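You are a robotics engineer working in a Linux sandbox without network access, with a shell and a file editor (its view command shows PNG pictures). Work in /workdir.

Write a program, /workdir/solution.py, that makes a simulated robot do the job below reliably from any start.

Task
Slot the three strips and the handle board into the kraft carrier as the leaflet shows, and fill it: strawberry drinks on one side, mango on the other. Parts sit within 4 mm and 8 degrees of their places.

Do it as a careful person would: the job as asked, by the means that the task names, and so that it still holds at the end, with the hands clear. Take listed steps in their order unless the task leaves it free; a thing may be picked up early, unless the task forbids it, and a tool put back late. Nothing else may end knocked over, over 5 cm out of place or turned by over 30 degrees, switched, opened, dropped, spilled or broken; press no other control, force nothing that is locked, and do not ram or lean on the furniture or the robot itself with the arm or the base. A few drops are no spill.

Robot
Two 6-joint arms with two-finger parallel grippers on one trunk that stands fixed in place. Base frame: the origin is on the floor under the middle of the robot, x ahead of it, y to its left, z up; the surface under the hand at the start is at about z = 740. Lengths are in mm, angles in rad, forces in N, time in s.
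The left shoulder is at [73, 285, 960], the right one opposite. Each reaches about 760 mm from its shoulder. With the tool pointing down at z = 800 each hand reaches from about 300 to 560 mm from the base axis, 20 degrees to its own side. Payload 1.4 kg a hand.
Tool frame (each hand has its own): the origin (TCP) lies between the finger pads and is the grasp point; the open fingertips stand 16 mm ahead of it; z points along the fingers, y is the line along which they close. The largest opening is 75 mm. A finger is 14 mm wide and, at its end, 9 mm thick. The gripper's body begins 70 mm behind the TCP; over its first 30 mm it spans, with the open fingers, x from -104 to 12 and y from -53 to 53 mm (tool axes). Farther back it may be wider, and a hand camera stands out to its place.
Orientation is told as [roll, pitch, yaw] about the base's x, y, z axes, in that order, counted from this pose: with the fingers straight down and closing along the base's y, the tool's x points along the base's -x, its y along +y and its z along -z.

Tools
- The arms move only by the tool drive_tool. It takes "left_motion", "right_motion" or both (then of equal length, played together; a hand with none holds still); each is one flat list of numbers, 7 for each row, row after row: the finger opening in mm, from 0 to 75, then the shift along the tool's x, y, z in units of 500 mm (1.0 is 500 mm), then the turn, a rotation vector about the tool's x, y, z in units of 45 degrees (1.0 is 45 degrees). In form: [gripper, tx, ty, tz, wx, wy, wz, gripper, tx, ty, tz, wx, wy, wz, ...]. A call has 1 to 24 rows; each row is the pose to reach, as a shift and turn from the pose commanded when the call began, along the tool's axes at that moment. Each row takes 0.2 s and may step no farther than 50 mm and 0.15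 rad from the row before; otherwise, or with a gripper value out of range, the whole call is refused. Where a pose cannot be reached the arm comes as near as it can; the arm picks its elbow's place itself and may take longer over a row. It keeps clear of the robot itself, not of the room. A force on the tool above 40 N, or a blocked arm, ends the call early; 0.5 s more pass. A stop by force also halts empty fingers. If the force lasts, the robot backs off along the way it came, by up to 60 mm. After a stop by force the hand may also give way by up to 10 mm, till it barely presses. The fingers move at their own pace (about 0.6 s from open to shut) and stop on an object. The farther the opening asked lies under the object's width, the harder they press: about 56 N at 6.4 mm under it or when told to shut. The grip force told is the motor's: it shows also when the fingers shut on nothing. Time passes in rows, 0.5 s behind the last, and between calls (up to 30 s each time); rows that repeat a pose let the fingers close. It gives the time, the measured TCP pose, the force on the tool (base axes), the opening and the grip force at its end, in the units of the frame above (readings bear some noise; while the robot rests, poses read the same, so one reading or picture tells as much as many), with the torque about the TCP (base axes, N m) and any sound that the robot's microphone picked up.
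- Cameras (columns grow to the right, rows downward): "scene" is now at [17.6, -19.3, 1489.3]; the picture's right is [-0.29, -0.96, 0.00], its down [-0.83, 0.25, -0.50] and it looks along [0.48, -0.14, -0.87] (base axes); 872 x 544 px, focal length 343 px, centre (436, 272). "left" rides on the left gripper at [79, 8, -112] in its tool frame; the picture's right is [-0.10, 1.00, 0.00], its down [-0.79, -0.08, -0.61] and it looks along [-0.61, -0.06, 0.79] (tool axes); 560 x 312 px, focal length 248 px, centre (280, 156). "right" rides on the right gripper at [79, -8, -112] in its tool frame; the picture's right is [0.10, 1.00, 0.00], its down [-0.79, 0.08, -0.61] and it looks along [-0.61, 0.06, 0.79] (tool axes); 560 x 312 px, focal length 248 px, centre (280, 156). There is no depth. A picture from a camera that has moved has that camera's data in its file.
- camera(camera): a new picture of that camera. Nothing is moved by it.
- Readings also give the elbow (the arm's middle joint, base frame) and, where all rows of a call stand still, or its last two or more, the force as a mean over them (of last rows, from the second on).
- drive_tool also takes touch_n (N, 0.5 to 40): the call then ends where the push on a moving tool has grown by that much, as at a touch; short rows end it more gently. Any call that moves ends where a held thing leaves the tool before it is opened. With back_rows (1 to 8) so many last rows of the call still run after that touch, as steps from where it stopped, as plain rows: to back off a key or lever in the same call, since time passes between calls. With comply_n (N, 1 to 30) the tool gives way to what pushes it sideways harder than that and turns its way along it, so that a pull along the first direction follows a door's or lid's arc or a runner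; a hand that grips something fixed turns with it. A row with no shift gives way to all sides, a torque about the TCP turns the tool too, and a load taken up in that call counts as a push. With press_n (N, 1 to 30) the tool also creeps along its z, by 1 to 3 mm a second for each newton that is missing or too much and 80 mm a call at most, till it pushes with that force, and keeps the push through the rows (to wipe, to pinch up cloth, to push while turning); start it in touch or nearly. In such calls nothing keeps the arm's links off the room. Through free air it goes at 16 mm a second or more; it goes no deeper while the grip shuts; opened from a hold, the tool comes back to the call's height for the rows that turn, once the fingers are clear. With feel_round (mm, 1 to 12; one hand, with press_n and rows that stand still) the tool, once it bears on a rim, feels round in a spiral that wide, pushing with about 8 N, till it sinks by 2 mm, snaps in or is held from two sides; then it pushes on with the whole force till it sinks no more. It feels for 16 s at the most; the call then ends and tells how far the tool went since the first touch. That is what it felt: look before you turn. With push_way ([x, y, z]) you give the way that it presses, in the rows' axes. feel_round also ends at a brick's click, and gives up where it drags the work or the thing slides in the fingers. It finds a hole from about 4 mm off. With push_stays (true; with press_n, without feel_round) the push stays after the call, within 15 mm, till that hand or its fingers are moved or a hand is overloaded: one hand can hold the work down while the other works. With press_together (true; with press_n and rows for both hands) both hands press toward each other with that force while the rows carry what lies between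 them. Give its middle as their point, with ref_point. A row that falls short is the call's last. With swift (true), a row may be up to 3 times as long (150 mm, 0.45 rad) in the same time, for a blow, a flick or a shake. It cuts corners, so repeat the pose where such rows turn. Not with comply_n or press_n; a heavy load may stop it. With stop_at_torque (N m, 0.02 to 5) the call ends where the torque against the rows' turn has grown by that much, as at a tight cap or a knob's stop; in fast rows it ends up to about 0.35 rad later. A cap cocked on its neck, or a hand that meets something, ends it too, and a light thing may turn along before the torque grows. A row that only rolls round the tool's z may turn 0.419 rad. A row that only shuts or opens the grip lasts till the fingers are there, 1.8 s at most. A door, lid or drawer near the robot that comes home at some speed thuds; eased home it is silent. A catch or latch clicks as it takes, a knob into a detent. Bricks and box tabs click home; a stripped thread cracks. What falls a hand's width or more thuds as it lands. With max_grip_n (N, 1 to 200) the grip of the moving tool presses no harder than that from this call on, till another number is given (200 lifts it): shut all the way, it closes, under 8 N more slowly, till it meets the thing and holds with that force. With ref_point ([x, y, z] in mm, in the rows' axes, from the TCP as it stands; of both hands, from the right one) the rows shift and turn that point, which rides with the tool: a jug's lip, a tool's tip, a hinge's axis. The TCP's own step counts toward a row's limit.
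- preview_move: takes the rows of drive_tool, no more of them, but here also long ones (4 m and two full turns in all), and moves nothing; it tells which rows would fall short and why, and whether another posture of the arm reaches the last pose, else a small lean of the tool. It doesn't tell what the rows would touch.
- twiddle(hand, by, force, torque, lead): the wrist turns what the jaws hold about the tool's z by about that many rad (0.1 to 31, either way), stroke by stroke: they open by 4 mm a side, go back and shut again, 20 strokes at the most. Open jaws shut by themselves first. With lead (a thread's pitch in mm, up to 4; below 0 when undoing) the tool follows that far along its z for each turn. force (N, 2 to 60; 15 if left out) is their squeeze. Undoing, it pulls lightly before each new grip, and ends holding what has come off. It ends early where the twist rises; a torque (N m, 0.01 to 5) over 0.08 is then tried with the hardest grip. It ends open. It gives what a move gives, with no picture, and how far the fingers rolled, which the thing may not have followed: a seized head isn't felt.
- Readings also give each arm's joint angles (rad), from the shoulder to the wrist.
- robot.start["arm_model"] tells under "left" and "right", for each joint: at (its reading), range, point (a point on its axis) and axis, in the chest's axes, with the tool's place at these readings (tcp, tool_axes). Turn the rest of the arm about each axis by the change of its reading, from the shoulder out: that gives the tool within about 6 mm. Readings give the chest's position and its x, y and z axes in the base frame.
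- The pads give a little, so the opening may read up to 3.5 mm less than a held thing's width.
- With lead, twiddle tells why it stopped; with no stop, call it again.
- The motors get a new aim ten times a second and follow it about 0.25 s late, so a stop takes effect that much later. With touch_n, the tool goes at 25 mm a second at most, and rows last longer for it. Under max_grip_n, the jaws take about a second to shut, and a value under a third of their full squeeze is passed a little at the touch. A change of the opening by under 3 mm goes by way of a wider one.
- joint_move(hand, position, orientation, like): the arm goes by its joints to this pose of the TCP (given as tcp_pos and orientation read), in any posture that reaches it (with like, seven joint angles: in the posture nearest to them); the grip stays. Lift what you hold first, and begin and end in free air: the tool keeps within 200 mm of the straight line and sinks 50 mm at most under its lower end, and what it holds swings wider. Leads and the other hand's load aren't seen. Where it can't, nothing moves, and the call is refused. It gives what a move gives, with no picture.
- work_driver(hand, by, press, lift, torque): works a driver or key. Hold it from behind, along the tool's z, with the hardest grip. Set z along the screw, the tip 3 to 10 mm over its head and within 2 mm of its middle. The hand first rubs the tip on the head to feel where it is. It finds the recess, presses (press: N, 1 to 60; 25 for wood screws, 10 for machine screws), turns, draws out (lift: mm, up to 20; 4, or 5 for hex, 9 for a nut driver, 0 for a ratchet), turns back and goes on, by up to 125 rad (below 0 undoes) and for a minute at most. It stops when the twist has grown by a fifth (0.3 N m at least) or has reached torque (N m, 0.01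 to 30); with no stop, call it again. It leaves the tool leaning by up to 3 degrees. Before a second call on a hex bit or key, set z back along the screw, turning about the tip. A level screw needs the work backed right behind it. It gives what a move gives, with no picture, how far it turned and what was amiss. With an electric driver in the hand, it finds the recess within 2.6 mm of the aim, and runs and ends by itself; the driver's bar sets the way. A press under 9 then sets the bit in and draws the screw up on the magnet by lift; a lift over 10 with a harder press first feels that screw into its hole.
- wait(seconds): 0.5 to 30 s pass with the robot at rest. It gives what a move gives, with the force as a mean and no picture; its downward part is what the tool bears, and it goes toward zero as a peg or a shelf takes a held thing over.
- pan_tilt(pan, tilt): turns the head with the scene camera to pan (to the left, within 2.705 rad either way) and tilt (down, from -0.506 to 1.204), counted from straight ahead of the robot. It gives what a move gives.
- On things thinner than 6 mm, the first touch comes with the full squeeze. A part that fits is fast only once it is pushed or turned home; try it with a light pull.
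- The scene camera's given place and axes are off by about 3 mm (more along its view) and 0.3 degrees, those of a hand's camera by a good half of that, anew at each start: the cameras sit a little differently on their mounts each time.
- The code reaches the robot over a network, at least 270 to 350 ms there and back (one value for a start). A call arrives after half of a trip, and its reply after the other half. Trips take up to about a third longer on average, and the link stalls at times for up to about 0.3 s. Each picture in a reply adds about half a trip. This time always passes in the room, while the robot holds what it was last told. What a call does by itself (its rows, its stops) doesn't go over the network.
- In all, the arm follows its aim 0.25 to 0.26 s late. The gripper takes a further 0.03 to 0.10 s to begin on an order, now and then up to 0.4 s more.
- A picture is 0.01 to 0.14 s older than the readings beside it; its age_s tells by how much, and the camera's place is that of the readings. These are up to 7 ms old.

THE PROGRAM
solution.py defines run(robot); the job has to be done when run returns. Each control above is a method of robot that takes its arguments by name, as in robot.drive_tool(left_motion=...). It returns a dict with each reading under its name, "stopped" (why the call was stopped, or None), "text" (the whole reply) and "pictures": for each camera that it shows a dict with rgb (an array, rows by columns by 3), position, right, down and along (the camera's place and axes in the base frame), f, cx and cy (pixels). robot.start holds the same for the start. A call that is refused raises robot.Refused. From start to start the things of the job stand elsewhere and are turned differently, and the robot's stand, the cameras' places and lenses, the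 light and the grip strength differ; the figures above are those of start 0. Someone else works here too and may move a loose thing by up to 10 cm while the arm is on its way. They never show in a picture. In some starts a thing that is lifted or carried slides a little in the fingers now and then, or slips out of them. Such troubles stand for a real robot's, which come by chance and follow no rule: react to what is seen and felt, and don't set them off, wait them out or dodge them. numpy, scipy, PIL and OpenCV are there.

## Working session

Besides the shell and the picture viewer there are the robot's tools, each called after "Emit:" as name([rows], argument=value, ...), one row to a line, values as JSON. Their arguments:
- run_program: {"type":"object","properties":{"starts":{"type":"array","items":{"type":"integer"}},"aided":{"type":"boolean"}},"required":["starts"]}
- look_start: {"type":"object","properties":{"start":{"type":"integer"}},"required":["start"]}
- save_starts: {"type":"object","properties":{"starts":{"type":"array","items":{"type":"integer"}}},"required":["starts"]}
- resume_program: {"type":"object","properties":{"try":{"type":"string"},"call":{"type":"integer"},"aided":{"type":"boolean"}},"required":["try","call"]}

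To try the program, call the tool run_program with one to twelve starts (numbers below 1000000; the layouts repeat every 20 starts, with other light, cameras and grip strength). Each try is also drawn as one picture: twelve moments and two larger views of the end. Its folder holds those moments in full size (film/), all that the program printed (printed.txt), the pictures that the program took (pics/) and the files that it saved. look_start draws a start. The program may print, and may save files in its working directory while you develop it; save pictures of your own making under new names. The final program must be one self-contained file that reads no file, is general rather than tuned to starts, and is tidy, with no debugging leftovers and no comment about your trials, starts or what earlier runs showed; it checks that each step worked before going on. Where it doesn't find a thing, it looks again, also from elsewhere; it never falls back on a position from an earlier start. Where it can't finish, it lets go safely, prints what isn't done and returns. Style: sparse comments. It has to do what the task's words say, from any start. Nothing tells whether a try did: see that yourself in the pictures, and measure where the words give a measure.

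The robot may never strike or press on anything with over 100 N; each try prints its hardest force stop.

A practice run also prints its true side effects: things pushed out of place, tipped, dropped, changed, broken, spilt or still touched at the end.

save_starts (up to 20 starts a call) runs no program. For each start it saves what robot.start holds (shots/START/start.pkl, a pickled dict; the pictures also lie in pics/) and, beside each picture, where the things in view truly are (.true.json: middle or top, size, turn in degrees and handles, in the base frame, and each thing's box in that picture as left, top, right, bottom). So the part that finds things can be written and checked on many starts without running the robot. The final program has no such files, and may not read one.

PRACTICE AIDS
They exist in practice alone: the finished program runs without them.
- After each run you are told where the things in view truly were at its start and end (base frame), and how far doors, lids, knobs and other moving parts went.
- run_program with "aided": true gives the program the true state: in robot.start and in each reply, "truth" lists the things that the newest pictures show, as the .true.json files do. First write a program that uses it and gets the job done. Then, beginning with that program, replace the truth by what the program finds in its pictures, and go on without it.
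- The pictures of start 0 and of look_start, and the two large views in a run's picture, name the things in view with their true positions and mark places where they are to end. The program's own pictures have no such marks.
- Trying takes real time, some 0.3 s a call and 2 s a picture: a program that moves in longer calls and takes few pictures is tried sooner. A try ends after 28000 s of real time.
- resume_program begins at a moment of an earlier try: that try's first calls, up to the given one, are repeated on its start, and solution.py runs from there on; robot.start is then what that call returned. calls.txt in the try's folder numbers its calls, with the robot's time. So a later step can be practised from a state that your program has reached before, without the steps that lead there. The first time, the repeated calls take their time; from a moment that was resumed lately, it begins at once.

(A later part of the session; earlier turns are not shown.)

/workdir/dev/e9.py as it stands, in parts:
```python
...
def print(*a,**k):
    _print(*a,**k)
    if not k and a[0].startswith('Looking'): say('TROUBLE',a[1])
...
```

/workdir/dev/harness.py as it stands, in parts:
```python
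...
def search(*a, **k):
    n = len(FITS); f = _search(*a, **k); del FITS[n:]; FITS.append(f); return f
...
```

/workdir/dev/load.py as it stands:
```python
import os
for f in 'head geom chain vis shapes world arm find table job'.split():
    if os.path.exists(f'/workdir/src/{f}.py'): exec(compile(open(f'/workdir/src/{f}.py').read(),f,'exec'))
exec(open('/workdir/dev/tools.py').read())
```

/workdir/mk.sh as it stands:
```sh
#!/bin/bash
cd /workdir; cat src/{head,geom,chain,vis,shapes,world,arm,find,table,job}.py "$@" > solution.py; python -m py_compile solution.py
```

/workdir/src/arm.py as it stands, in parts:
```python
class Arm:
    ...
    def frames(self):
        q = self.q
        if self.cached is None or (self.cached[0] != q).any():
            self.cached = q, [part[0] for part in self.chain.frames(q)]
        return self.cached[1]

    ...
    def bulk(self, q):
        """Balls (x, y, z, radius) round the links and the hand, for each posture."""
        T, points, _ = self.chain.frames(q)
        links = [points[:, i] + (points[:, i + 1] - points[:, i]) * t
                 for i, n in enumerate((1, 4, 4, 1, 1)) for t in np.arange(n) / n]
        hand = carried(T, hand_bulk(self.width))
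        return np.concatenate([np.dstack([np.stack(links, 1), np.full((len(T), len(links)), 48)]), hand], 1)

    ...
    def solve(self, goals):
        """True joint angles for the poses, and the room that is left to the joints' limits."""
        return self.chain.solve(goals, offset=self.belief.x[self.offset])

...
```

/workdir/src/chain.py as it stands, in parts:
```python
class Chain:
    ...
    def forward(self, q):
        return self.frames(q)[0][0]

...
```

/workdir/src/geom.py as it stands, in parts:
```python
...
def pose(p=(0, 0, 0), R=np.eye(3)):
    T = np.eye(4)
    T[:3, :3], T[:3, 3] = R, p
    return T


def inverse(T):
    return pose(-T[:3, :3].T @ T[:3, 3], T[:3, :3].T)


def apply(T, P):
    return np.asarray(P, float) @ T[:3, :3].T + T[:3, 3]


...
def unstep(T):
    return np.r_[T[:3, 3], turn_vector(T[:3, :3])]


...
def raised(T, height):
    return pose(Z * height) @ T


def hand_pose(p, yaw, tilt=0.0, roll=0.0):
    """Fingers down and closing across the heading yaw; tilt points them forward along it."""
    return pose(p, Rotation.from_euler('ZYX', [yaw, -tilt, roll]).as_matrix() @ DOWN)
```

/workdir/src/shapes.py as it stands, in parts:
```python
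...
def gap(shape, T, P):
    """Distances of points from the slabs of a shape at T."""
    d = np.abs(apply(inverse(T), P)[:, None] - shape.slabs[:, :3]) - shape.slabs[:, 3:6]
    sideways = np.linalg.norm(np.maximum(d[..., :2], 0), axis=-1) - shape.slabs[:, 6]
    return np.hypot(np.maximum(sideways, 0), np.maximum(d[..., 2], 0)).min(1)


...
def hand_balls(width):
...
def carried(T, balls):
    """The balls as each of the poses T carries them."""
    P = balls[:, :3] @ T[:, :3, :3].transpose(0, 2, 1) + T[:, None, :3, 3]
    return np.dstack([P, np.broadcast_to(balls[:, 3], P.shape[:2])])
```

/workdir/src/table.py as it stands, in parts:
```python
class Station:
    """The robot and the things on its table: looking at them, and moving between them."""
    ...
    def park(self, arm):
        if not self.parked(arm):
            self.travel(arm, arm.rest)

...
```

```bash
cd /workdir; cat dev/harness.py dev/e9.py dev/tr.py dev/ins.py dev/ov2.py dev/tools.py dev/ck.py; ls runs/020_start10
```

```text
import pickle, time, os, sys, traceback
np.set_printoptions(suppress=True, precision=1, linewidth=200)
LOG, PICS = open('trace.txt', 'w'), []
def say(*a): print(*a, file=LOG, flush=True)
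def name(job, b):
    for k, v in vars(job).items():
        if v is b: return k
        if isinstance(v, list) and any(x is b for x in v) and k != 'things': return k[:-1] + str([x is b for x in v].index(True))
    for k, v in job.bottles.items():
        if b in v: return k[0] + str(v.index(b))
    return 'fingers'
def six(d): return '[%.2f %.2f %.2f | %.1f %.1f %.1f]' % (*d[:3], *np.degrees(d[3:]))
class Spy:
    def __init__(s, r): s.r, s.start, s.Refused, s.n, s.last = r, r.start, r.Refused, 0, None
    def __getattr__(s, k):
        def f(**a):
            o = getattr(s.r, k)(**a); s.n += 1; s.last = o
            if k == 'camera': s.pic = o
            elif o['stopped'] or 'out of reach' in o['text']:
                say('   !!', s.n, o['stopped'], [l for l in o['text'].split('\n') if 'reach' in l]); print('call', s.n, 'stopped:', o['stopped'])
            return o
        return f
FITS = []
def spy(cls, fn, after):
    old = getattr(cls, fn)
    def f(*a, **k):
        r = old(*a, **k); after(r, *a, **k); return r
    setattr(cls, fn, f)
def before(cls, fn, pre):
    old = getattr(cls, fn)
    def f(*a, **k):
        pre(*a, **k); return old(*a, **k)
    setattr(cls, fn, f)
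_refine, _search = refine, search
def refine(*a, **k):
    f = _refine(*a, **k); FITS.append(f); return f
def search(*a, **k):
    n = len(FITS); f = _search(*a, **k); del FITS[n:]; FITS.append(f); return f
def on_look(v, job, arm=None, **k):
    o = job.robot.pic; hand = arm.hand if arm else 'scene'
    v.entry = dict(pic=o['pictures'][hand], hand=hand, truth=o.get('truth'), call=job.robot.n); PICS.append(v.entry); snap(job, v)
    say(' look', len(PICS) - 1, hand, 'call', job.robot.n)
def snap(job, v):
    v.entry.update(T=v.camera.T, free=np.packbits(v.free), things=[(name(job, b), b.T) for b in job.things if b.known], arms=[(a.T, a.width) for a in job.arms])
_measure = Station.measure
def measure(job, v, b, *a, **k):
    FITS.clear(); T0 = inverse(v.camera.T) @ b.T; ok = _measure(job, v, b, *a, **k); snap(job, v)
    m = pose(b.shape.middle) if b.shape else np.eye(4)
    say('    ', name(job, b), 'ok' if ok else 'none' if ok is None else 'FAIL', ' '.join('%.2f/%d' % (f.share, f.count) for f in FITS), six(unstep(inverse(T0 @ m) @ inverse(v.camera.T) @ b.T @ m)) if ok else '')
    return ok
Station.measure = measure
spy(Station, 'look', on_look)
_locate = Station.locate
def locate(job, v, *a, **k):
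    FITS.clear(); T0 = v.camera.T; ok = _locate(job, v, *a, **k); snap(job, v)
    say('     locate', 'ok' if ok else 'FAIL', ' '.join('%.2f/%d' % (f.share, f.count) for f in FITS), six(unstep(inverse(T0) @ v.camera.T))); return ok
Station.locate = locate
spy(Job, 'unsure', lambda r, *a: say('   unsure %.2f' % r))
spy(Station, 'travel', lambda r, j, arm, goal: say(' travel', arm.hand, goal[:3, 3], 'yaw %.0f tilt %.0f' % (np.degrees(np.arctan2(-goal[0, 1], goal[1, 1])), -np.degrees(np.arcsin(goal[2, 0]))), 'miss %.1f' % arm.miss(goal)))
spy(Arm, 'slide', lambda r, arm, goal, *a, **k: say('  slide', arm.hand, goal[:3, 3], 'err', arm.T[:3, 3] - goal[:3, 3], '%.1f°' % np.degrees(np.linalg.norm(unstep(inverse(goal) @ arm.T)[3:])), 'F', arm.robot.last[arm.hand + '_wrist_force'], 'w', arm.width))
spy(Arm, 'jaws', lambda r, arm, w, **k: say('  jaws', arm.hand, w, '->', arm.width))
spy(Job, 'off', lambda r, j, p, s: p.parent is j.carrier or say('   off', six(r)))
JOINTS=[]
_follow=Arm.follow
def follow(arm,path,free=True,**k):
    x=arm.belief.x; e=dict(hand=arm.hand,read0=arm.read.copy(),aim0=arm.aim.copy(),q0=arm.q,path=np.array(path),off=x[arm.offset]+x[arm.play],lash=x[arm.lash],band=arm.band(path[-1]),free=free,load=arm.load is not None)
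    r=_follow(arm,path,free,**k); e.update(read1=arm.read.copy(),aim1=arm.aim.copy(),sent=arm.sent,q1=arm.q,call=arm.robot.n); JOINTS.append(e); return r
Arm.follow=follow
before(Arm,'send',lambda arm,aims,**k: setattr(arm,'sent',np.array(aims)))
def checkpoint(job):
    r = job.robot
    for x in (job, *job.arms): x.robot = None
    shapes = [b.shape for b in job.things]
    for b in job.things: b.shape = [k for k in ('CARRIER', 'RACK', 'STAND', 'LEAFLET', 'STRIP', 'BOARD', 'BOTTLE') if globals()[k] is b.shape][0]
    class P(pickle.Pickler):
        def persistent_id(s, o): return o.__name__ if isinstance(o, type) and globals().get(o.__name__) is o and o.__module__.startswith('<') else None
    P(open('state%d.pkl' % r.n, 'wb')).dump((job, r.start))
    for b, s in zip(job.things, shapes): b.shape = s
    for x in (job, *job.arms): x.robot = r
    say('CHECKPOINT', r.n, 'time', r.last and r.last.get('time'), 'cpu %.0f' % time.process_time())
def restore(path, robot):
    class U(pickle.Unpickler):
        def persistent_load(s, k): return globals()[k]
    job, robot.start = U(open(path, 'rb')).load()
    for b in job.things: b.shape = globals()[b.shape]
    for x in (job, *job.arms): x.robot = robot
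    return job
def finish(job):
    for e in PICS: e['pic'] = dict(e['pic'], rgb=cv2.imencode('.png', e['pic']['rgb'][..., :3])[1])
    pickle.dump(PICS, open('pics.pkl', 'wb')); pickle.dump(JOINTS, open('joints.pkl', 'wb'))
    for a in job.arms: say(a.hand, 'offset', job.belief.x[a.offset] * 1e3, 'lash %.1f' % (job.belief.x[a.lash] * 1e3), 'friction', a.friction * 10)
_restore=restore
def restore(path, robot):
    s=robot.start; job=_restore(path,robot); return job
before(Job,'advance',lambda j: checkpoint(j))
before(Job,'pick',lambda j,p,a,G,*r: say('==== PICK',name(j,p),a.hand,p.T[:3,3]))
before(Job,'insert',lambda j,a,p,seat: say('==== INSERT',name(j,p),a.hand,seat[:3,3]))
_print=print
def print(*a,**k):
    _print(*a,**k)
    if not k and a[0].startswith('Looking'): say('TROUBLE',a[1])
def run(robot):
    job=Job(Spy(robot))
    try:
        job.work(); print('seated',sum(map(job.seated,job.parts)))
    except Exception as e:
        say(traceback.format_exc()); print('CRASH',repr(e)[:100])
    finish(job)
import sys,glob,re
n=int(sys.argv[2]) if sys.argv[2:] else 3
for f in sorted(glob.glob('/workdir/runs/%s*/trace.txt'%sys.argv[1])):
    L=open(f).read().split('\n'); print('##',f.split('/')[-2])
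    for i,l in enumerate(L):
        if l.startswith('TROUBLE'):
            head=[x for x in L[:i] if x.startswith('====')][-1:]; look=[x for x in L[:i] if x.startswith(' look')][-1:]
            print(*head,*look,l); 
            for x in L[i-n:i]: print('     ',x.strip()[:130])
import sys,glob,re
for f in sorted(glob.glob('/workdir/runs/%s*/trace.txt'%sys.argv[1])):
    L=open(f).read().split('\n'); print('\n##',f.split('/')[-2],end=''); prev=''
    for l in L:
        if l.startswith('==== INSERT') : on=re.search(sys.argv[2],l); print('\n'+l[12:30],end=' ') if on else 0; hand=l.split()[3]; w=False; last=None
        elif l.startswith('===='): on=False
        elif 'on' in dir() and on:
            if l.startswith(' look') and hand not in l and not w: print('W',end=' '); w=True
            if 'unsure' in l: print('u'+l.split()[-1],end=' ')
            if l.startswith('   off') and l!=last:
                v=[float(x) for x in re.findall(r'-?\d+\.\d+',l)]; last=l
                if 'slide' in prev:
                    F=float(re.findall(r'-?\d+\.\d+',prev.split('F')[1])[2]); print('%.0f(%.1f,%.1f%s)'%(v[2],v[0],v[1],' %.0fN'%F if F>2.5 else ''),end=' ')
                else: print('|',end='')
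        prev=l
exec(open('/workdir/dev/load.py').read())
sc=float(sys.argv[1]); ims=[]; cache={}
for a in sys.argv[2:]:
    run,st,i=a.split(':'); k='runs/%03d_start%s'%(int(run),st); P=cache.get(k) or cache.setdefault(k,pics('/workdir/'+k))
    v=view_of(P[int(i.rstrip('r'))]); im=overlay(v,[] if a.endswith('r') else v.items(),sc*560/v.size[0] if v.hand=='scene' else sc,1.4,not a.endswith('r')); cv2.putText(im,a,(5,25),0,.8,(255,255,0),2); ims.append(im)
mont(ims,'/workdir/tmp/a.png',2 if len(ims)>1 and sc<2.2 else 1,1)
import sys,time,pickle,glob,json; sys.path.insert(0,'/workdir/dev')
from mont import mont
def rectify(view,T,xr,yr,sc=6,grid=10,gain=1.0):
    xs=np.arange(xr[0],xr[1],1/sc);ys=np.arange(yr[1],yr[0],-1/sc)
    P=np.stack([*np.meshgrid(xs,ys),np.zeros((len(ys),len(xs)))],-1)
    U=view.pixels(apply(T,P)).astype(np.float32)
    im=cv2.remap(view.rgb,U[...,0],U[...,1],cv2.INTER_CUBIC)
    im=np.clip(255*(im/255.)**(1/gain),0,255).astype(np.uint8)
    for x in np.arange(np.ceil(xr[0]/grid)*grid,xr[1],grid):
        cv2.putText(im,'%d'%x,(int((x-xr[0])*sc)-10,12),0,.4,(0,255,255))
        for y in np.arange(np.ceil(yr[0]/grid)*grid,yr[1],grid):
            cv2.drawMarker(im,(int(round((x-xr[0])*sc)),int(round((yr[1]-y)*sc))),(0,0,255),cv2.MARKER_CROSS,7)
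            cv2.putText(im,'%d'%y,(2,int((yr[1]-y)*sc)+4),0,.4,(0,255,255))
    return im
def overlay(view,items,sc=3,gain=1.0,mask=False):
    im=cv2.resize(view.rgb,None,fx=sc,fy=sc,interpolation=cv2.INTER_CUBIC)
    im=np.clip(255*(im/255.)**(1/gain),0,255).astype(np.uint8)
    if mask:
        m=cv2.resize(view.free,None,fx=sc,fy=sc,interpolation=cv2.INTER_NEAREST); im[cv2.morphologyEx(m,cv2.MORPH_GRADIENT,np.ones((2,2)))>0]=(255,0,0)
    for k,(shape,T) in enumerate(items):
        mid,half=view.marks(shape,T,[b for j,b in enumerate(items) if j!=k])
        for a,b in zip(view.pixels(apply(T,mid-half*.6)),view.pixels(apply(T,mid+half*.6))):
            cv2.line(im,tuple(np.int32(((a+.5)*sc-.5)*16)),tuple(np.int32(((b+.5)*sc-.5)*16)),(0,0,255) if shape is not CARRIER else (255,0,255),1,cv2.LINE_AA,4)
    return im
np.set_printoptions(suppress=True,precision=2,linewidth=170)
XZ=pose((0,0,0),turn(X*np.pi/2))
SH={'kraft drinks carrier':CARRIER,'cross strip':STRIP,'handle board':BOARD,'strawberry drink':BOTTLE,'mango drink':BOTTLE}
def truths(T):
    return [(SH[t['name']],flat(t['centre'][0],t['centre'][1],np.radians(t['yaw']),t['foot_top_z'][0])) for t in T if t['name'] in SH]
def shape_of(n):
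    return CARRIER if n=='carrier' else RACK if n=='rack' else STAND if n=='stand' else BOARD if n=='board' else STRIP if n.startswith('strip') else LEAFLET if n.startswith('leaf') else BOTTLE
def pics(run):
    run=glob.glob('/workdir/runs/%03d_start*'%run)[0] if isinstance(run,int) else run
    return pickle.load(open(run+'/pics.pkl','rb'))
def view_of(e):
    p=dict(e['pic'],rgb=cv2.imdecode(e['pic']['rgb'],1)); v=View(p); v.T=e['T']; v.free=np.unpackbits(e['free'])[:v.free.size].reshape(v.free.shape); v.things=dict(e['things']); v.arms=e['arms']; v.hand=e['hand']
    v.items=lambda but=():[(shape_of(n),T) for n,T in v.things.items() if n not in but]
    return v
exec(open('/workdir/dev/load.py').read())
class R: pass
def restore(path):
    class U(pickle.Unpickler):
        def persistent_load(s,k): return globals()[k]
        def find_class(s,m,n): return globals()[n] if n in ('Job','Arm','Body','Belief','Chain') else super().find_class(m,n)
    job,st=U(open(path,'rb')).load(); r=R(); r.start=st
    for b in job.things: b.shape=globals()[b.shape]
    for x in (job,*job.arms): x.robot=r
    return job
def desc(T): return '%s y%.0f t%.0f'%(T[:3,3].round(),np.degrees(np.arctan2(-T[0,1],T[1,1])),-np.degrees(np.arcsin(T[2,0])))
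calls.txt
film
film.png
joints.pkl
pics
pics.pkl
printed.txt
solution.py
state10.pkl
state110.pkl
state118.pkl
state144.pkl
state170.pkl
state192.pkl
state21.pkl
state229.pkl
state240.pkl
state258.pkl
state270.pkl
state282.pkl
state304.pkl
state312.pkl
state331.pkl
state341.pkl
state357.pkl
state368.pkl
state384.pkl
state393.pkl
state40.pkl
state409.pkl
state420.pkl
state436.pkl
state458.pkl
state475.pkl
state489.pkl
state510.pkl
state74.pkl
trace.txt
```

```bash
cd /workdir; python dev/tr.py 020_start10 3 2>&1 | head -80
```

```text
## 020_start10
==== INSERT strip0 left [-43.   0.   4.]  look 10 right call 35 TROUBLE the part in the fingers is not as it should be
      look 10 right call 35
      carrier ok 0.67/139 0.67/139 0.67/139 0.67/139 [0.76 -0.80 -0.10 | 0.0 0.1 0.1]
      strip0 FAIL 0.43/33 0.53/34
==== INSERT strip0 left [-43.   0.   4.]  look 18 right call 63 TROUBLE the part in the fingers is not as it should be
      look 18 right call 63
      carrier ok 0.67/158 0.67/158 0.67/158 0.67/158 [1.29 0.36 -0.06 | 0.0 0.0 -0.0]
      strip0 FAIL 0.43/22 0.50/24
==== INSERT strip1 left [0. 0. 4.]  look 45 right call 138 TROUBLE the part in the fingers is not as it should be
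      strip0 FAIL 0.56/30
      carrier ok 0.61/181 0.61/151 0.61/180 0.61/151 [-3.21 -0.50 0.07 | 0.0 0.0 -0.1]
      strip1 FAIL 0.43/22 0.51/23
==== INSERT strip1 left [0. 0. 4.]  look 51 right call 159 TROUBLE the part in the fingers is not as it should be
      strip0 FAIL 0.52/34
      carrier ok 0.64/172 0.64/138 0.64/174 0.64/138 [0.18 -0.12 -0.04 | 0.0 0.0 -0.1]
      strip1 FAIL 0.42/25 0.54/24
==== INSERT strip1 left [0. 0. 4.]  look 59 right call 186 TROUBLE the part in the fingers is not as it should be
      strip0 FAIL 0.49/29
      carrier ok 0.59/165 0.59/136 0.59/165 0.59/136 [-0.28 0.45 0.01 | 0.0 0.0 -0.1]
      strip1 FAIL 0.42/25 0.55/24
==== INSERT board left [0. 0. 4.]  look 88 right call 276 TROUBLE a thing is not where it was
      strip1 FAIL 0.32/24
      strip2 FAIL 0.41/20
      carrier FAIL 0.21/267 0.19/178 0.20/263 0.20/179
==== PICK part4 right [ 256.  -232.1  740.1]  look 104 right call 335 TROUBLE the fingers missed a part
      !! 336 None ["right hand out of reach, approached as far as the arm can: row 1 (row 1: the arm would meet the robot's body; short 
      slide right [ 252.8 -232.8  830.3] err [-0.   0.5 29.3] 0.5° F [2.2, 0.2, 1.0] w 42.0
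      jaws right 0 -> 0.0
==== PICK part4 right [ 255.8 -231.9  740.2]  look 107 right call 345 TROUBLE the fingers missed a part
      !! 346 None ["right hand out of reach, approached as far as the arm can: row 1 (row 1: the arm would meet the robot's body; short 
      slide right [ 252.7 -232.7  830.3] err [-2.2 -3.5 46.9] 0.5° F [0.4, 0.2, 0.1] w 42.0
      jaws right 0 -> 0.0
==== INSERT part7 right [-21.5 -22.    4. ]  look 133 left call 431 TROUBLE a thing is not where it was
      strip2 none 0.00/0
      board FAIL 0.53/67
      carrier FAIL 0.49/121 0.48/19 0.62/123 0.72/22
==== INSERT part7 right [-21.5 -22.    4. ]  look 139 left call 446 TROUBLE a thing is not where it was
      strip2 none 0.00/0
      board FAIL 0.54/61
      carrier FAIL 0.50/114 0.31/16 0.63/113 0.64/16
==== INSERT part7 right [-21.5 -22.    4. ]  look 147 left call 470 TROUBLE a thing is not where it was
      strip2 none 0.00/0
      board FAIL 0.54/67
      carrier FAIL 0.46/116 0.46/17 0.62/116 0.70/17
==== INSERT part7 right [-21.5 -22.    4. ]  look 153 left call 484 TROUBLE a thing is not where it was
      strip2 none 0.00/0
      board FAIL 0.52/61
      carrier FAIL 0.49/110 0.30/21 0.63/109 0.63/21
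==== INSERT part7 right [-21.5 -22.    4. ]  look 159 left call 500 TROUBLE a thing is not where it was
      strip2 none 0.00/0
      board FAIL 0.52/59
      carrier FAIL 0.52/110 0.34/15 0.51/112 0.50/17
==== INSERT part7 right [-21.5 -22.    4. ]  look 167 left call 521 TROUBLE a thing is not where it was
      strip2 none 0.00/0
      board FAIL 0.52/67
      carrier FAIL 0.47/115 0.31/23 0.64/114 0.70/24
```

```bash
cd /workdir; python dev/tr.py 020_start12 4 2>&1 | cut -c1-170; python dev/tr.py 020_start15 5 | cut -c1-170; grep -h "!!" runs/020_start1[025]/trace.txt | cut -c1-330 | sort -u -k3 | head -8
```

```text
## 020_start12
==== INSERT strip0 left [-43.   0.   4.]  look 7 right call 27 TROUBLE a thing is not where it was
      travel right [ 178.4 -212.   913. ] yaw 1 tilt 36 miss 1.1
      look 7 right call 27
      locate ok 0.63/693 [-1.13 -1.53 -0.27 | 0.2 -0.0 -0.4]
      carrier FAIL 0.25/186 0.25/186 0.24/187 0.24/188
==== PICK part4 right [ 248.8 -354.2  740. ]  look 61 right call 183 TROUBLE the right arm was stopped on its way
      CHECKPOINT 183 time None cpu 76
      ==== PICK part4 right [ 248.8 -354.2  740. ]
      travel left [235. 410. 985.] yaw 23 tilt 6 miss 0.9
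      !! 186 None ["right hand out of reach, approached as far as the arm can: row 21 (row 21: the arm would meet the robot's body; shor
==== PICK part4 right [ 248.8 -354.1  740. ]  look 62 scene call 189 TROUBLE the right arm was stopped on its way
      part11 ok 0.75/39 [-0.02 0.01 0.02 | -0.0 -0.0 0.0]
      CHECKPOINT 189 time None cpu 81
      ==== PICK part4 right [ 248.8 -354.1  740. ]
      !! 190 None ["right hand out of reach, approached as far as the arm can: row 8 (row 8: the arm would meet the robot's body; short 
==== PICK part4 right [ 248.8 -354.4  740. ]  look 75 right call 229 TROUBLE the fingers missed a part
      part10 ok 0.89/62 [0.04 -0.04 -0.07 | -0.0 -0.0 -0.0]
      !! 230 None ["right hand out of reach, approached as far as the arm can: row 1 (row 1: the arm would meet the robot's body; short 
      slide right [ 245.9 -353.6  830. ] err [ 1.8  2.6 55.9] 1.1° F [0.1, 0.4, 0.2] w 42.0
      jaws right 0 -> 0.2
==== PICK part4 right [ 248.8 -354.5  740. ]  look 78 right call 239 TROUBLE the fingers missed a part
      part10 ok 0.89/62 [0.02 0.01 -0.03 | 0.0 -0.0 -0.0]
      !! 240 None ["right hand out of reach, approached as far as the arm can: row 1 (row 1: the arm would meet the robot's body; short 
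      slide right [ 246.  -353.6  830.1] err [ 1.3  0.4 54.7] 0.4° F [0.7, -0.9, -0.4] w 42.0
      jaws right 0 -> 0.1
==== PICK part5 right [ 256.3 -254.2  740.1]  look 83 right call 259 TROUBLE the fingers missed a part
      part10 ok 0.91/45 [-0.01 0.03 0.02 | 0.0 -0.0 0.0]
      !! 260 None ["right hand out of reach, approached as far as the arm can: row 1 (row 1: the arm would meet the robot's body; short 
      slide right [ 253.4 -254.9  830.2] err [-0.9  0.5 37.1] 0.2° F [0.0, -0.4, 1.0] w 42.0
      jaws right 0 -> 0.2
==== PICK part4 right [ 249.1 -353.9  740. ]  look 86 right call 269 TROUBLE the fingers missed a part
      part10 ok 0.89/63 [0.01 -0.02 -0.05 | -0.0 -0.0 0.0]
      !! 270 None ["right hand out of reach, approached as far as the arm can: row 1 (row 1: the arm would meet the robot's body; short 
      slide right [ 246.2 -353.   830. ] err [-0.5 -2.8 54.4] 0.4° F [1.0, -1.1, 0.3] w 42.1
      jaws right 0 -> 0.2
==== PICK part4 right [ 249.1 -353.9  740. ]  look 89 right call 279 TROUBLE the fingers missed a part
      part10 ok 0.89/62 [0.02 -0.00 -0.01 | 0.0 0.0 -0.0]
      !! 280 None ["right hand out of reach, approached as far as the arm can: row 1 (row 1: the arm would meet the robot's body; short 
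      slide right [ 246.2 -353.   830.1] err [ 0.5  0.9 54.4] 0.3° F [0.3, -1.3, 0.3] w 41.9
      jaws right 0 -> 0.0
## 020_start15
==== PICK strip2 right [359.4  81.9 743.7]  look 22 right call 75 TROUBLE a part slipped out of the fingers
      slide right [359.2  90.6 794.8] err [ 0.5 -1.6 -1.2] 0.2° F [-1.8, -3.0, 0.5] w 21.9
      slide right [359.2  90.6 794.8] err [-2.2  1.  -0.8] 0.3° F [-3.3, -3.7, 0.0] w 21.9
      slide right [359.2  90.6 794.8] err [ 0.2 -1.5 -3. ] 0.2° F [-0.9, -0.5, 0.0] w 21.9
      jaws right 0 -> 1.4
      slide right [362.3  89.8 867.4] err [1.  0.9 4.1] 0.4° F [-0.9, -0.8, -0.7] w 0.0
==== INSERT part7 right [ 21.5 -22.    4. ]  look 81 right call 289 TROUBLE a thing is not where it was
      strip0 ok 0.70/12 0.65/12 [0.98 0.02 0.87 | -0.0 -0.2 0.4]
      strip1 none 0.00/0
      strip2 none 0.00/0
      board FAIL 0.58/99
      carrier FAIL 0.49/293 0.45/42 0.66/296 0.73/45
==== PICK part8 right [ 250.1 -264.3  740.1]  look 84 right call 296 TROUBLE the fingers missed a part
      part10 ok 0.83/81 [-0.07 0.03 0.01 | -0.0 0.0 -0.0]
      part11 ok 0.78/75 [-0.05 0.01 -0.20 | 0.0 0.0 0.0]
      !! 297 None ["right hand out of reach, approached as far as the arm can: row 1 (row 1: the arm would meet the robot's body; short 
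      slide right [ 247.2 -264.8  830.2] err [ 4.3  1.5 50.3] 1.1° F [0.3, -1.0, 0.9] w 41.6
      jaws right 0 -> 0.1
   !! 336 None ["right hand out of reach, approached as far as the arm can: row 1 (row 1: the arm would meet the robot's body; short by 12.0 mm and 0.017 rad)"]
   !! 230 None ["right hand out of reach, approached as far as the arm can: row 1 (row 1: the arm would meet the robot's body; short by 14.0 mm and 0.017 rad)"]
   !! 260 None ["right hand out of reach, approached as far as the arm can: row 1 (row 1: the arm would meet the robot's body; short by 15.0 mm and 0.017 rad)"]
   !! 346 None ["right hand out of reach, approached as far as the arm can: row 1 (row 1: the arm would meet the robot's body; short by 17.0 mm and 0.017 rad)"]
   !! 344 None ["right hand out of reach, approached as far as the arm can: row 1 (row 1: the arm would meet the robot's body; short by 4.0 mm and 0.0 rad)"]
   !! 295 None ["right hand out of reach, approached as far as the arm can: row 1 (row 1: the arm would meet the robot's body; short by 5.0 mm and 0.0 rad)"]
   !! 258 None ["right hand out of reach, approached as far as the arm can: row 2 (row 2: the arm would meet the robot's body; short by 10.0 mm and 0.017 rad)"]
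   !! 186 None ["right hand out of reach, approached as far as the arm can: row 21 (row 21: the arm would meet the robot's body; short by 10.0 mm and 0.087 rad)"]
```

```bash
cd /workdir; python dev/ov2.py 1.5 20:10:10 20:10:45 20:10:88 20:10:133 20:10:133r 20:10:45r && echo ok
```

```text
ok
```

View /workdir/tmp/a.png

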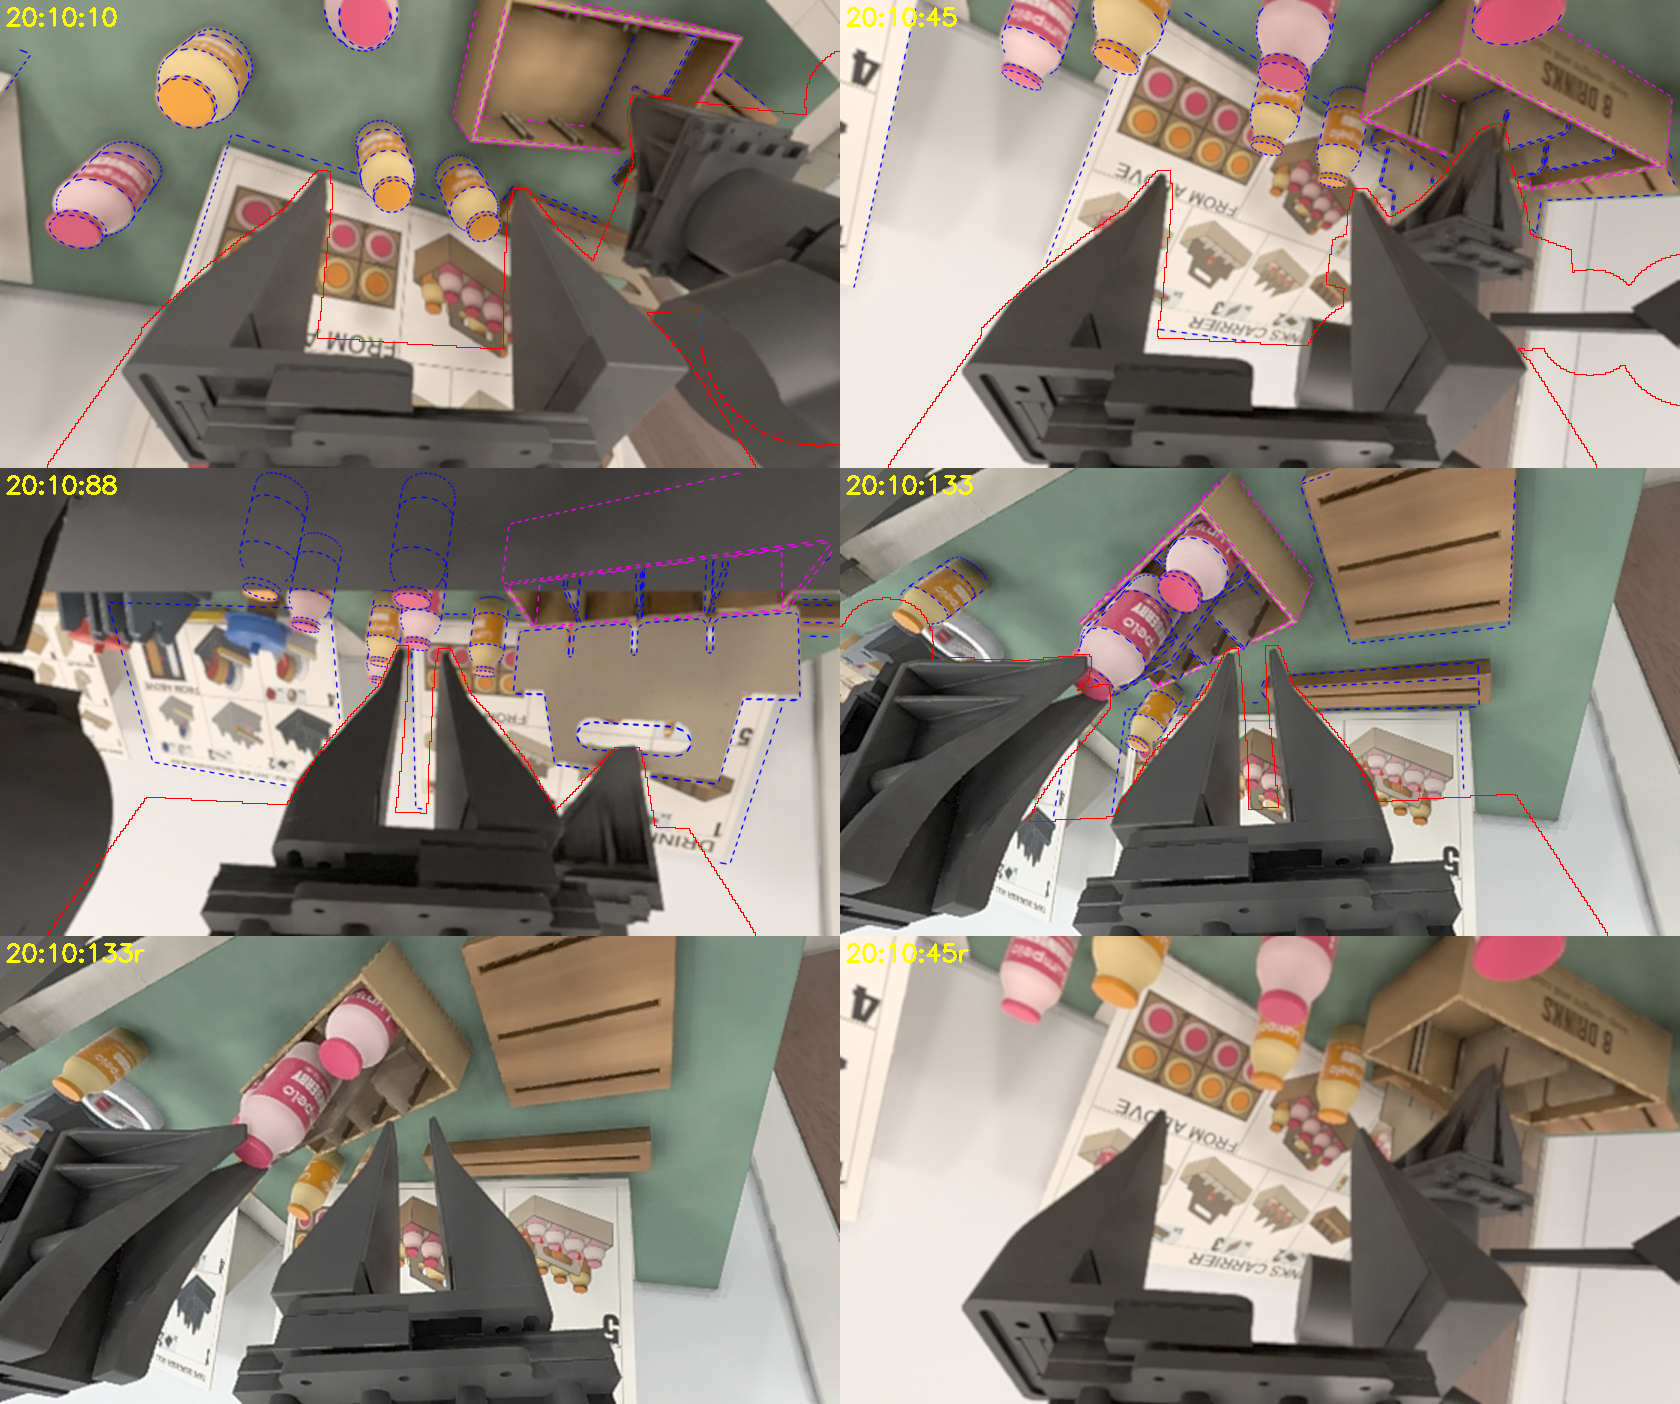

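```bash
cd /workdir; cp -r src old/src_d; cat > dev/e11.py <<'EOF'
import pickle, re
def run(robot):
    rng=np.random.default_rng(1); job=Station(robot); out=[]
    for a in job.arms: job.park(a)
    for arm in job.arms[::-1]:
        back=inverse(arm.chain.forward(arm.aim)); n=0
        while n<(330 if arm.hand=='right' else 120):
            p=np.array([rng.uniform(330,380),arm.side*rng.uniform(-120,480),rng.uniform(780,960)])
            bearing=np.arctan2(*(p-(90,0,0)-arm.chain.points[0])[1::-1])
            T=hand_pose(p,bearing+rng.uniform(-1.6,1.6),rng.uniform(-.2,1.3),rng.uniform(-.3,.3)*(rng.random()<.3))
            poses=[pose(-X*10*k)@T for k in range(22)]
            poses=[raised(poses[0],max(0,960-p[2]))]+poses
            q,room=arm.chain.solve(np.array(poses))
            good=int(np.cumprod(room>.03).sum())
            if good<9: continue
            poses=poses[:good]
            rows=[[42,*unstep(back@P)/np.repeat([500,np.pi/4],3)] for P in poses]
            try: r=robot.preview_move(**{arm.hand+'_motion':np.ravel(rows).tolist()})
            except robot.Refused as e: out.append((arm.hand,poses,q[:good],'REFUSED '+str(e))); n+=1; continue
            out.append((arm.hand,poses,q[:good],r['text'])); n+=1
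    pickle.dump((out,robot.start),open('prev.pkl','wb'))
    print(len(out))
EOF
./mk.sh dev/e11.py
```

```text
(no output)
```

Emit:
run_program(starts=[12], aided=true)

```text
start 12: the program ran to its end; ended at 188 s after 452 calls; force stops 0; side effects: none; picture: runs/021_start12/film.png
truly, at the start (base frame, mm): kraft drinks carrier middle [261.0, -89.0, 765.0], turned -90.0 degrees; cross strip middle [270.0, 85.0, 771.0], turned -90.0 degrees; cross strip middle [315.0, 85.0, 771.0], turned -90.0 degrees; cross strip middle [360.0, 85.0, 771.0], turned -90.0 degrees; handle board middle [437.0, 30.0, 798.0], turned -90.0 degrees; strawberry drink middle [255.0, -256.0, 782.0], turned 36.0 degrees; strawberry drink middle [371.0, -151.0, 782.0], turned 165.0 degrees; strawberry drink middle [247.0, -355.0, 782.0], turned -93.0 degrees; strawberry drink middle [434.0, -162.0, 782.0], turned -80.0 degrees; mango drink middle [408.0, -233.0, 782.0], turned -121.0 degrees; mango drink middle [560.0, -304.0, 782.0], turned -102.0 degrees; mango drink middle [322.0, -217.0, 782.0], turned 171.0 degrees; mango drink middle [346.0, -311.0, 782.0], turned -147.0 degrees; double-sided tape roll middle [295.0, -475.0, 752.0], turned -90.0 degrees; leaflet middle [579.0, -39.0, 873.0], turned -90.0 degrees; narrow hub middle [415.0, -500.0, 793.0], turned -90.0 degrees
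truly, at the end (base frame, mm): kraft drinks carrier middle [261.0, -89.0, 765.0], turned -90.0 degrees; cross strip middle [270.0, 85.0, 771.0], turned -90.0 degrees; cross strip middle [315.0, 85.0, 771.0], turned -90.0 degrees; cross strip middle [360.0, 85.0, 771.0], turned -90.0 degrees; handle board middle [437.0, 30.0, 798.0], turned -90.0 degrees; strawberry drink middle [255.0, -256.0, 782.0], turned 36.0 degrees; strawberry drink middle [371.0, -151.0, 782.0], turned 165.0 degrees; strawberry drink middle [247.0, -355.0, 782.0], turned -93.0 degrees; strawberry drink middle [434.0, -162.0, 782.0], turned -80.0 degrees; mango drink middle [408.0, -233.0, 782.0], turned -121.0 degrees; mango drink middle [560.0, -304.0, 782.0], turned -102.0 degrees; mango drink middle [322.0, -217.0, 782.0], turned 171.0 degrees; mango drink middle [346.0, -311.0, 782.0], turned -147.0 degrees; double-sided tape roll middle [295.0, -475.0, 752.0], turned -90.0 degrees; narrow hub middle [415.0, -500.0, 793.0], turned -90.0 degrees; tape dispenser middle [324.0, -640.0, 785.0], turned -90.0 degrees
450
```

```bash
cd /workdir; cat dev/load.py; cat > dev/g1.py <<'EOF'
exec(open('/workdir/dev/load.py').read())
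import re
out,start=pickle.load(open('runs/021_start12/prev.pkl','rb'))
for h,p,q,t in out[:4]: print(len(p),t[:700],'\n')
import collections
print(collections.Counter(m for o in out for m in set(re.findall(r'row \d+: ([a-z\' ]+)',o[3]))))
EOF
python dev/g1.py
```

```text
import os
for f in 'head geom chain vis shapes world arm find table job'.split():
    if os.path.exists(f'/workdir/src/{f}.py'): exec(compile(open(f'/workdir/src/{f}.py').read(),f,'exec'))
exec(open('/workdir/dev/tools.py').read())
23 right hand would fall short: row 16, 17, 18, 19, 20, 21, 22, 23 (row 16: the arm would meet the robot's body; short by 9.0 mm and 0.0 rad; no clear posture reaches the last pose from here) 

17 right hand would fall short: row 14, 15, 16, 17 (row 14: the arm would meet the robot's body; short by 9.0 mm and 0.0 rad; no clear posture reaches the last pose from here) 

23 right hand would fall short: row 18, 19, 20, 21, 22, 23 (row 18: the arm would meet the robot's body; short by 12.0 mm and 0.0 rad; no clear posture reaches the last pose from here) 

23 every row is in reach 

Counter({"the arm would meet the robot's body": 306})
```

```bash
cd /workdir; cat > dev/g2.py <<'EOF'
exec(open('/workdir/dev/load.py').read())
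import re
out,start=pickle.load(open('runs/021_start12/prev.pkl','rb'))
class R: pass
r=R(); r.start=start; job=Station(r)
B=[];F=[]
for h,p,q,t in out:
    arm=job.arms[h=='right']; arm.width=42
    m=re.search(r"\(row (\d+): the arm would meet the robot's body; short by ([\d.]+) mm and ([\d.]+)",t)
    if m:
        k=int(m[1])-1; s=float(m[2])
        if k<3 or float(m[3])>.02: continue
        T=pose(X*s)@p[k]; qq=arm.chain.solve(T,q[k])[0]; B.append((h,T,qq[0],s))
    else: F.append((h,p[-1],q[-1]))
print(len(B),len(F), np.percentile([b[3] for b in B],[0,25,50,75,100]))
def parts(arm,q):
    T=arm.chain.frames(q)[0]; hb=carried(T,hand_balls(42))[0]; bulk=arm.bulk(q)[0]
    g=lambda b:(gap(job.TRUNK,np.eye(4),b[:,:3])-b[:,3]).min()
    return [g(hb[:-20]),g(hb[-20:-4]),*[g(hb[[i]]) for i in (-4,-3,-2,-1)],g(bulk[7:11])]
if __name__=='__main__':
  names='finger body wrist cam1 cam2 cam3 links'.split(); rows=[]
  for h,T,q,s in B:
    g=parts(job.arms[h=='right'],q); k=int(np.argmin(g)); rows.append((k,g[k],T[:3,3],np.degrees(np.arctan2(-T[0,1],T[1,1])),-np.degrees(np.arcsin(T[2,0])),s,h))
  for k in range(7):
    v=[r[1] for r in rows if r[0]==k]
    if v: print(names[k],len(v),np.percentile(v,[0,10,50,90,100]))
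  for r_ in sorted(rows,key=lambda r:-r[1])[:25]: print(names[r_[0]],'%.0f'%r_[1],r_[2].round(),'y%.0f t%.0f s%.0f'%r_[3:6],r_[6])
EOF
python dev/g2.py
```

```text
306 144 [ 4.  6.  9. 10. 13.]
finger 131 [ 0.   11.22 27.83 60.57 84.31]
body 41 [-3.88  6.73 19.45 26.33 30.6 ]
cam3 133 [-30.   -17.62  -5.03  48.74 108.63]
links 1 [-48. -48. -48. -48. -48.]
cam3 109 [245. 190. 947.] y-20 t34 s6 left
cam3 95 [ 233. -169.  941.] y21 t39 s5 right
finger 84 [ 183. -419.  958.] y-58 t29 s9 right
finger 83 [176. 323. 957.] y-75 t-7 s7 left
finger 81 [ 240. -255.  905.] y15 t15 s11 right
finger 80 [ 183. -340.  952.] y-60 t48 s9 right
finger 78 [ 146. -217.  955.] y58 t22 s10 right
finger 78 [ 168. -147.  952.] y64 t32 s10 right
finger 78 [ 176. -241.  950.] y-29 t42 s4 right
cam3 76 [ 220. -459.  915.] y-45 t37 s6 right
finger 75 [ 201. -275.  949.] y-61 t27 s4 right
cam3 75 [ 258. -334.  885.] y-0 t25 s10 right
cam3 74 [ 271. -251.  892.] y1 t28 s10 right
finger 73 [ 160. -212.  947.] y-67 t2 s12 right
cam3 72 [ 285. -293.  947.] y10 t49 s6 right
finger 72 [ 162. -341.  946.] y-74 t-6 s13 right
finger 71 [ 162. -259.  948.] y59 t25 s6 right
cam3 70 [ 234. -307.  937.] y-33 t46 s5 right
cam3 69 [ 275. -381.  948.] y-32 t51 s11 right
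cam3 69 [ 218. -380.  936.] y-56 t46 s11 right
finger 68 [ 181. -318.  939.] y29 t40 s4 right
finger 62 [ 177. -346.  935.] y-39 t7 s9 right
finger 61 [ 179. -263.  929.] y45 t46 s12 right
finger 59 [ 221. -264.  867.] y-1 t1 s4 right
cam3 58 [ 196. -473.  916.] y-68 t44 s6 right
```

```bash
cd /workdir; cat > dev/g3.py <<'EOF'
__name__='x'
exec(open('/workdir/dev/g2.py').read())
from scipy.optimize import least_squares
for a in job.arms: print(a.chain.points.round())
def data(L):
    Ts=[];Ps=[];S=[]
    for h,T,q,*_ in L:
        arm=job.arms[h=='right']; t,p,_=arm.chain.frames(q); Ts.append(t[0]); Ps.append(p[0]); S.append(arm.side)
    return np.array(Ts),np.array(Ps),np.array(S)
DB,DF=data(B),data(F)
hb=hand_balls(42); fing=hb[:-20:3]; body=hb[-20:-4]
def dist(D,x,full=False):
    T,P,S=D
    x0,z0,R,zt,mf,mb,r2,cx=x[:8]
    cams=x[8:].reshape(-1,4)
    balls=np.vstack([fing+(0,0,0,mf),body+(0,0,0,mb),cams])
    C=carried(T,balls); p=C[...,:3]; r=C[...,3]
    d=np.stack([p[...,0]-x0,p[...,2]-z0],-1); box=np.linalg.norm(np.maximum(d,0),axis=-1)+np.minimum(d.max(-1),0)-r
    rad=np.linalg.norm(p[...,:2]-P[:,None,0,:2]-(cx,0),axis=-1)-R
    d=np.stack([rad,p[...,2]-zt],-1); cyl=np.linalg.norm(np.maximum(d,0),axis=-1)+np.minimum(d.max(-1),0)-r
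    a,b=P[:,None,1],P[:,None,2]; t=np.clip(((p-a)*(b-a)).sum(-1)/((b-a)**2).sum(-1),0,1); up=np.linalg.norm(p-a-t[...,None]*(b-a),axis=-1)-r2-r
    col=np.linalg.norm(p[...,:2],axis=-1)-55-r
    A=np.stack([box,cyl,up,col],-1)
    return A if full else A.min((1,2))
x=np.r_[156,858,50,960,15,20,45,0, 91,0,-128,35, 55,0,-125,35, -44,0,-125,50, 70,0,-160,30]
best=None
rng=np.random.default_rng(0)
for it in range(8):
    x1=x+rng.normal(size=len(x))*8*(it>0)
    res=least_squares(lambda v:np.r_[dist(DB,v),np.minimum(dist(DF,v),0),(v-x)*.03],x1,loss='soft_l1',f_scale=2)
    print(res.cost); 
    if best is None or res.cost<best.cost: best=res
v=best.x; print(v[:8].round()); print(v[8:].reshape(-1,4).round())
d=dist(DB,v); print(np.percentile(d,[0,5,25,50,75,95,100])); print(np.sort(dist(DF,v))[:8])
A=dist(DB,v,True); import collections
kinds=['f']*len(fing)+['b']*len(body)+['c%d'%i for i in range(4)]
print(collections.Counter((kinds[i],'box cyl up col'.split()[j]) for i,j in (np.unravel_index(a.argmin(),a.shape) for a in A)))
for i in np.argsort(-np.abs(d))[:12]:
    T=DB[0][i]; a=A[i]; k=np.unravel_index(a.argmin(),a.shape); print('%.0f'%d[i],kinds[k[0]],k[1],T[:3,3].round(),'y%.0f t%.0f'%(np.degrees(np.arctan2(-T[0,1],T[1,1])),-np.degrees(np.arcsin(T[2,0]))),B[i][2].round(1))
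EOF
python dev/g3.py
```

```text
306 144 [ 4.  6.  9. 10. 13.]
[[  60.  300.  919.]
 [  73.  285.  960.]
 [ 147.  204. 1200.]
 [ 315.   16. 1209.]
 [ 342.  -14. 1136.]
 [ 316.   16. 1100.]]
[[  60. -300.  919.]
 [  80. -299.  960.]
 [  62. -300. 1224.]
 [ 313. -289. 1252.]
 [ 352. -287. 1178.]
 [ 313. -289. 1143.]]
2994.9712220917163
3012.5539923391484
2981.718502092039
2945.5254804774677
3255.4266419420883
2945.8704133554847
2931.1185202387596
2879.7440693655235
[220. 899. 147. 949. -37. -62. 103. -43.]
[[  85.   -7. -120.  -38.]
 [  45.   10. -125.  -53.]
 [ -59.    2. -129.   11.]
 [  82.    2. -138.  -53.]]
[-56.72 -15.23  -3.53   0.33   3.28   8.62  15.29]
[-84.78 -77.01 -29.2  -11.1   -9.77  -7.68  -5.33  -4.32]
Counter({('f', 'box'): 147, ('c0', 'box'): 56, ('c0', 'up'): 39, ('f', 'up'): 28, ('c0', 'cyl'): 14, ('c2', 'up'): 6, ('c3', 'box'): 6, ('c2', 'box'): 4, ('c3', 'up'): 3, ('c3', 'cyl'): 1, ('b', 'up'): 1, ('c0', 'col'): 1})
-57 c0 0 [ 265. -458.  828.] y0 t71 [-1.2  0.2  3.  -0.9  0.5 -0.7]
-37 c0 0 [283. 421. 783.] y-19 t66 [-1.   0.4  2.8 -0.5  0.5 -1.1]
-36 f 0 [132. 468. 843.] y88 t20 [-1.1 -0.4  2.7  0.5  1.7  0.4]
-35 c0 0 [230. 468. 795.] y-19 t43 [-1.1  0.1  2.6  0.3  0.8 -1.4]
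-33 c0 0 [253. 417. 833.] y-37 t55 [-1.1  0.   2.6  0.5  0.6 -1.9]
-31 f 0 [171. 430. 846.] y47 t1 [-0.9 -0.1  2.5  0.7  1.6 -0. ]
-22 c3 0 [303.  -1. 797.] y-3 t69 [ 1.2  0.6  2.4 -0.4  2.7  0.9]
-20 f 0 [ 217. -465.  806.] y-130 t6 [-0.9  0.1  2.4  0.6  1.7  1.3]
-17 f 0 [ 177. -399.  793.] y4 t1 [-0.5 -0.   2.7  0.5  1.6 -0.6]
-17 f 0 [175. 143. 793.] y5 t-2 [0.7 0.1 2.6 0.4 1.5 0.8]
-17 c2 2 [214. 383. 928.] y51 t71 [ 0.4 -1.2  2.9  0.8  2.7  0.9]
-16 c0 0 [223. 446. 825.] y-4 t46 [-1.1 -0.3  2.9  0.   0.9 -1. ]
```

```bash
cd /workdir; cat > dev/g4.py <<'EOF'
__name__='x'
exec(open('/workdir/dev/g2.py').read())
rows=[]
for h,T,q,s in B:
    sd=1 if h=='left' else -1
    cam=apply(T,(79,0,-125)); 
    rows.append((cam[2],cam[0],cam[1]*sd,T[0,3],T[1,3]*sd,T[2,3],np.degrees(np.arctan2(-T[0,1],T[1,1]))*sd,-np.degrees(np.arcsin(T[2,0])),s))
rows=np.array(rows)
im=np.full((900,1500,3),255,np.uint8)
for r in rows:
    c=(int(np.clip(abs(r[6])*3,0,255)),0,int(255-np.clip(abs(r[6])*3,0,255)))
    near=abs(r[2]-300)<90
    cv2.circle(im,(int((r[1]-0)*2),int(900-(r[0]-760)*2)),4,c,-1 if near else 1)
    cv2.circle(im,(int(750+(r[2]+150)*1.1),int(900-(r[1])*2.4)),4,(int(np.clip((r[0]-800),0,255)),0,int(255-np.clip((r[0]-800),0,255))),-1)
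for x in range(0,360,50): cv2.putText(im,str(x),(x*2,890),0,.5,(0,0,0)); cv2.putText(im,str(x),(750,int(900-x*2.4)),0,.5,(0,0,0))
for z in range(800,1200,50): cv2.putText(im,str(z),(0,900-(z-760)*2),0,.5,(0,0,0))
for y in range(-100,550,100): cv2.putText(im,str(y),(int(750+(y+150)*1.1),890),0,.5,(0,0,0))
cv2.imwrite('tmp/a.png',im[...,::-1])
EOF
python dev/g4.py
```

```text
306 144 [ 4.  6.  9. 10. 13.]
```

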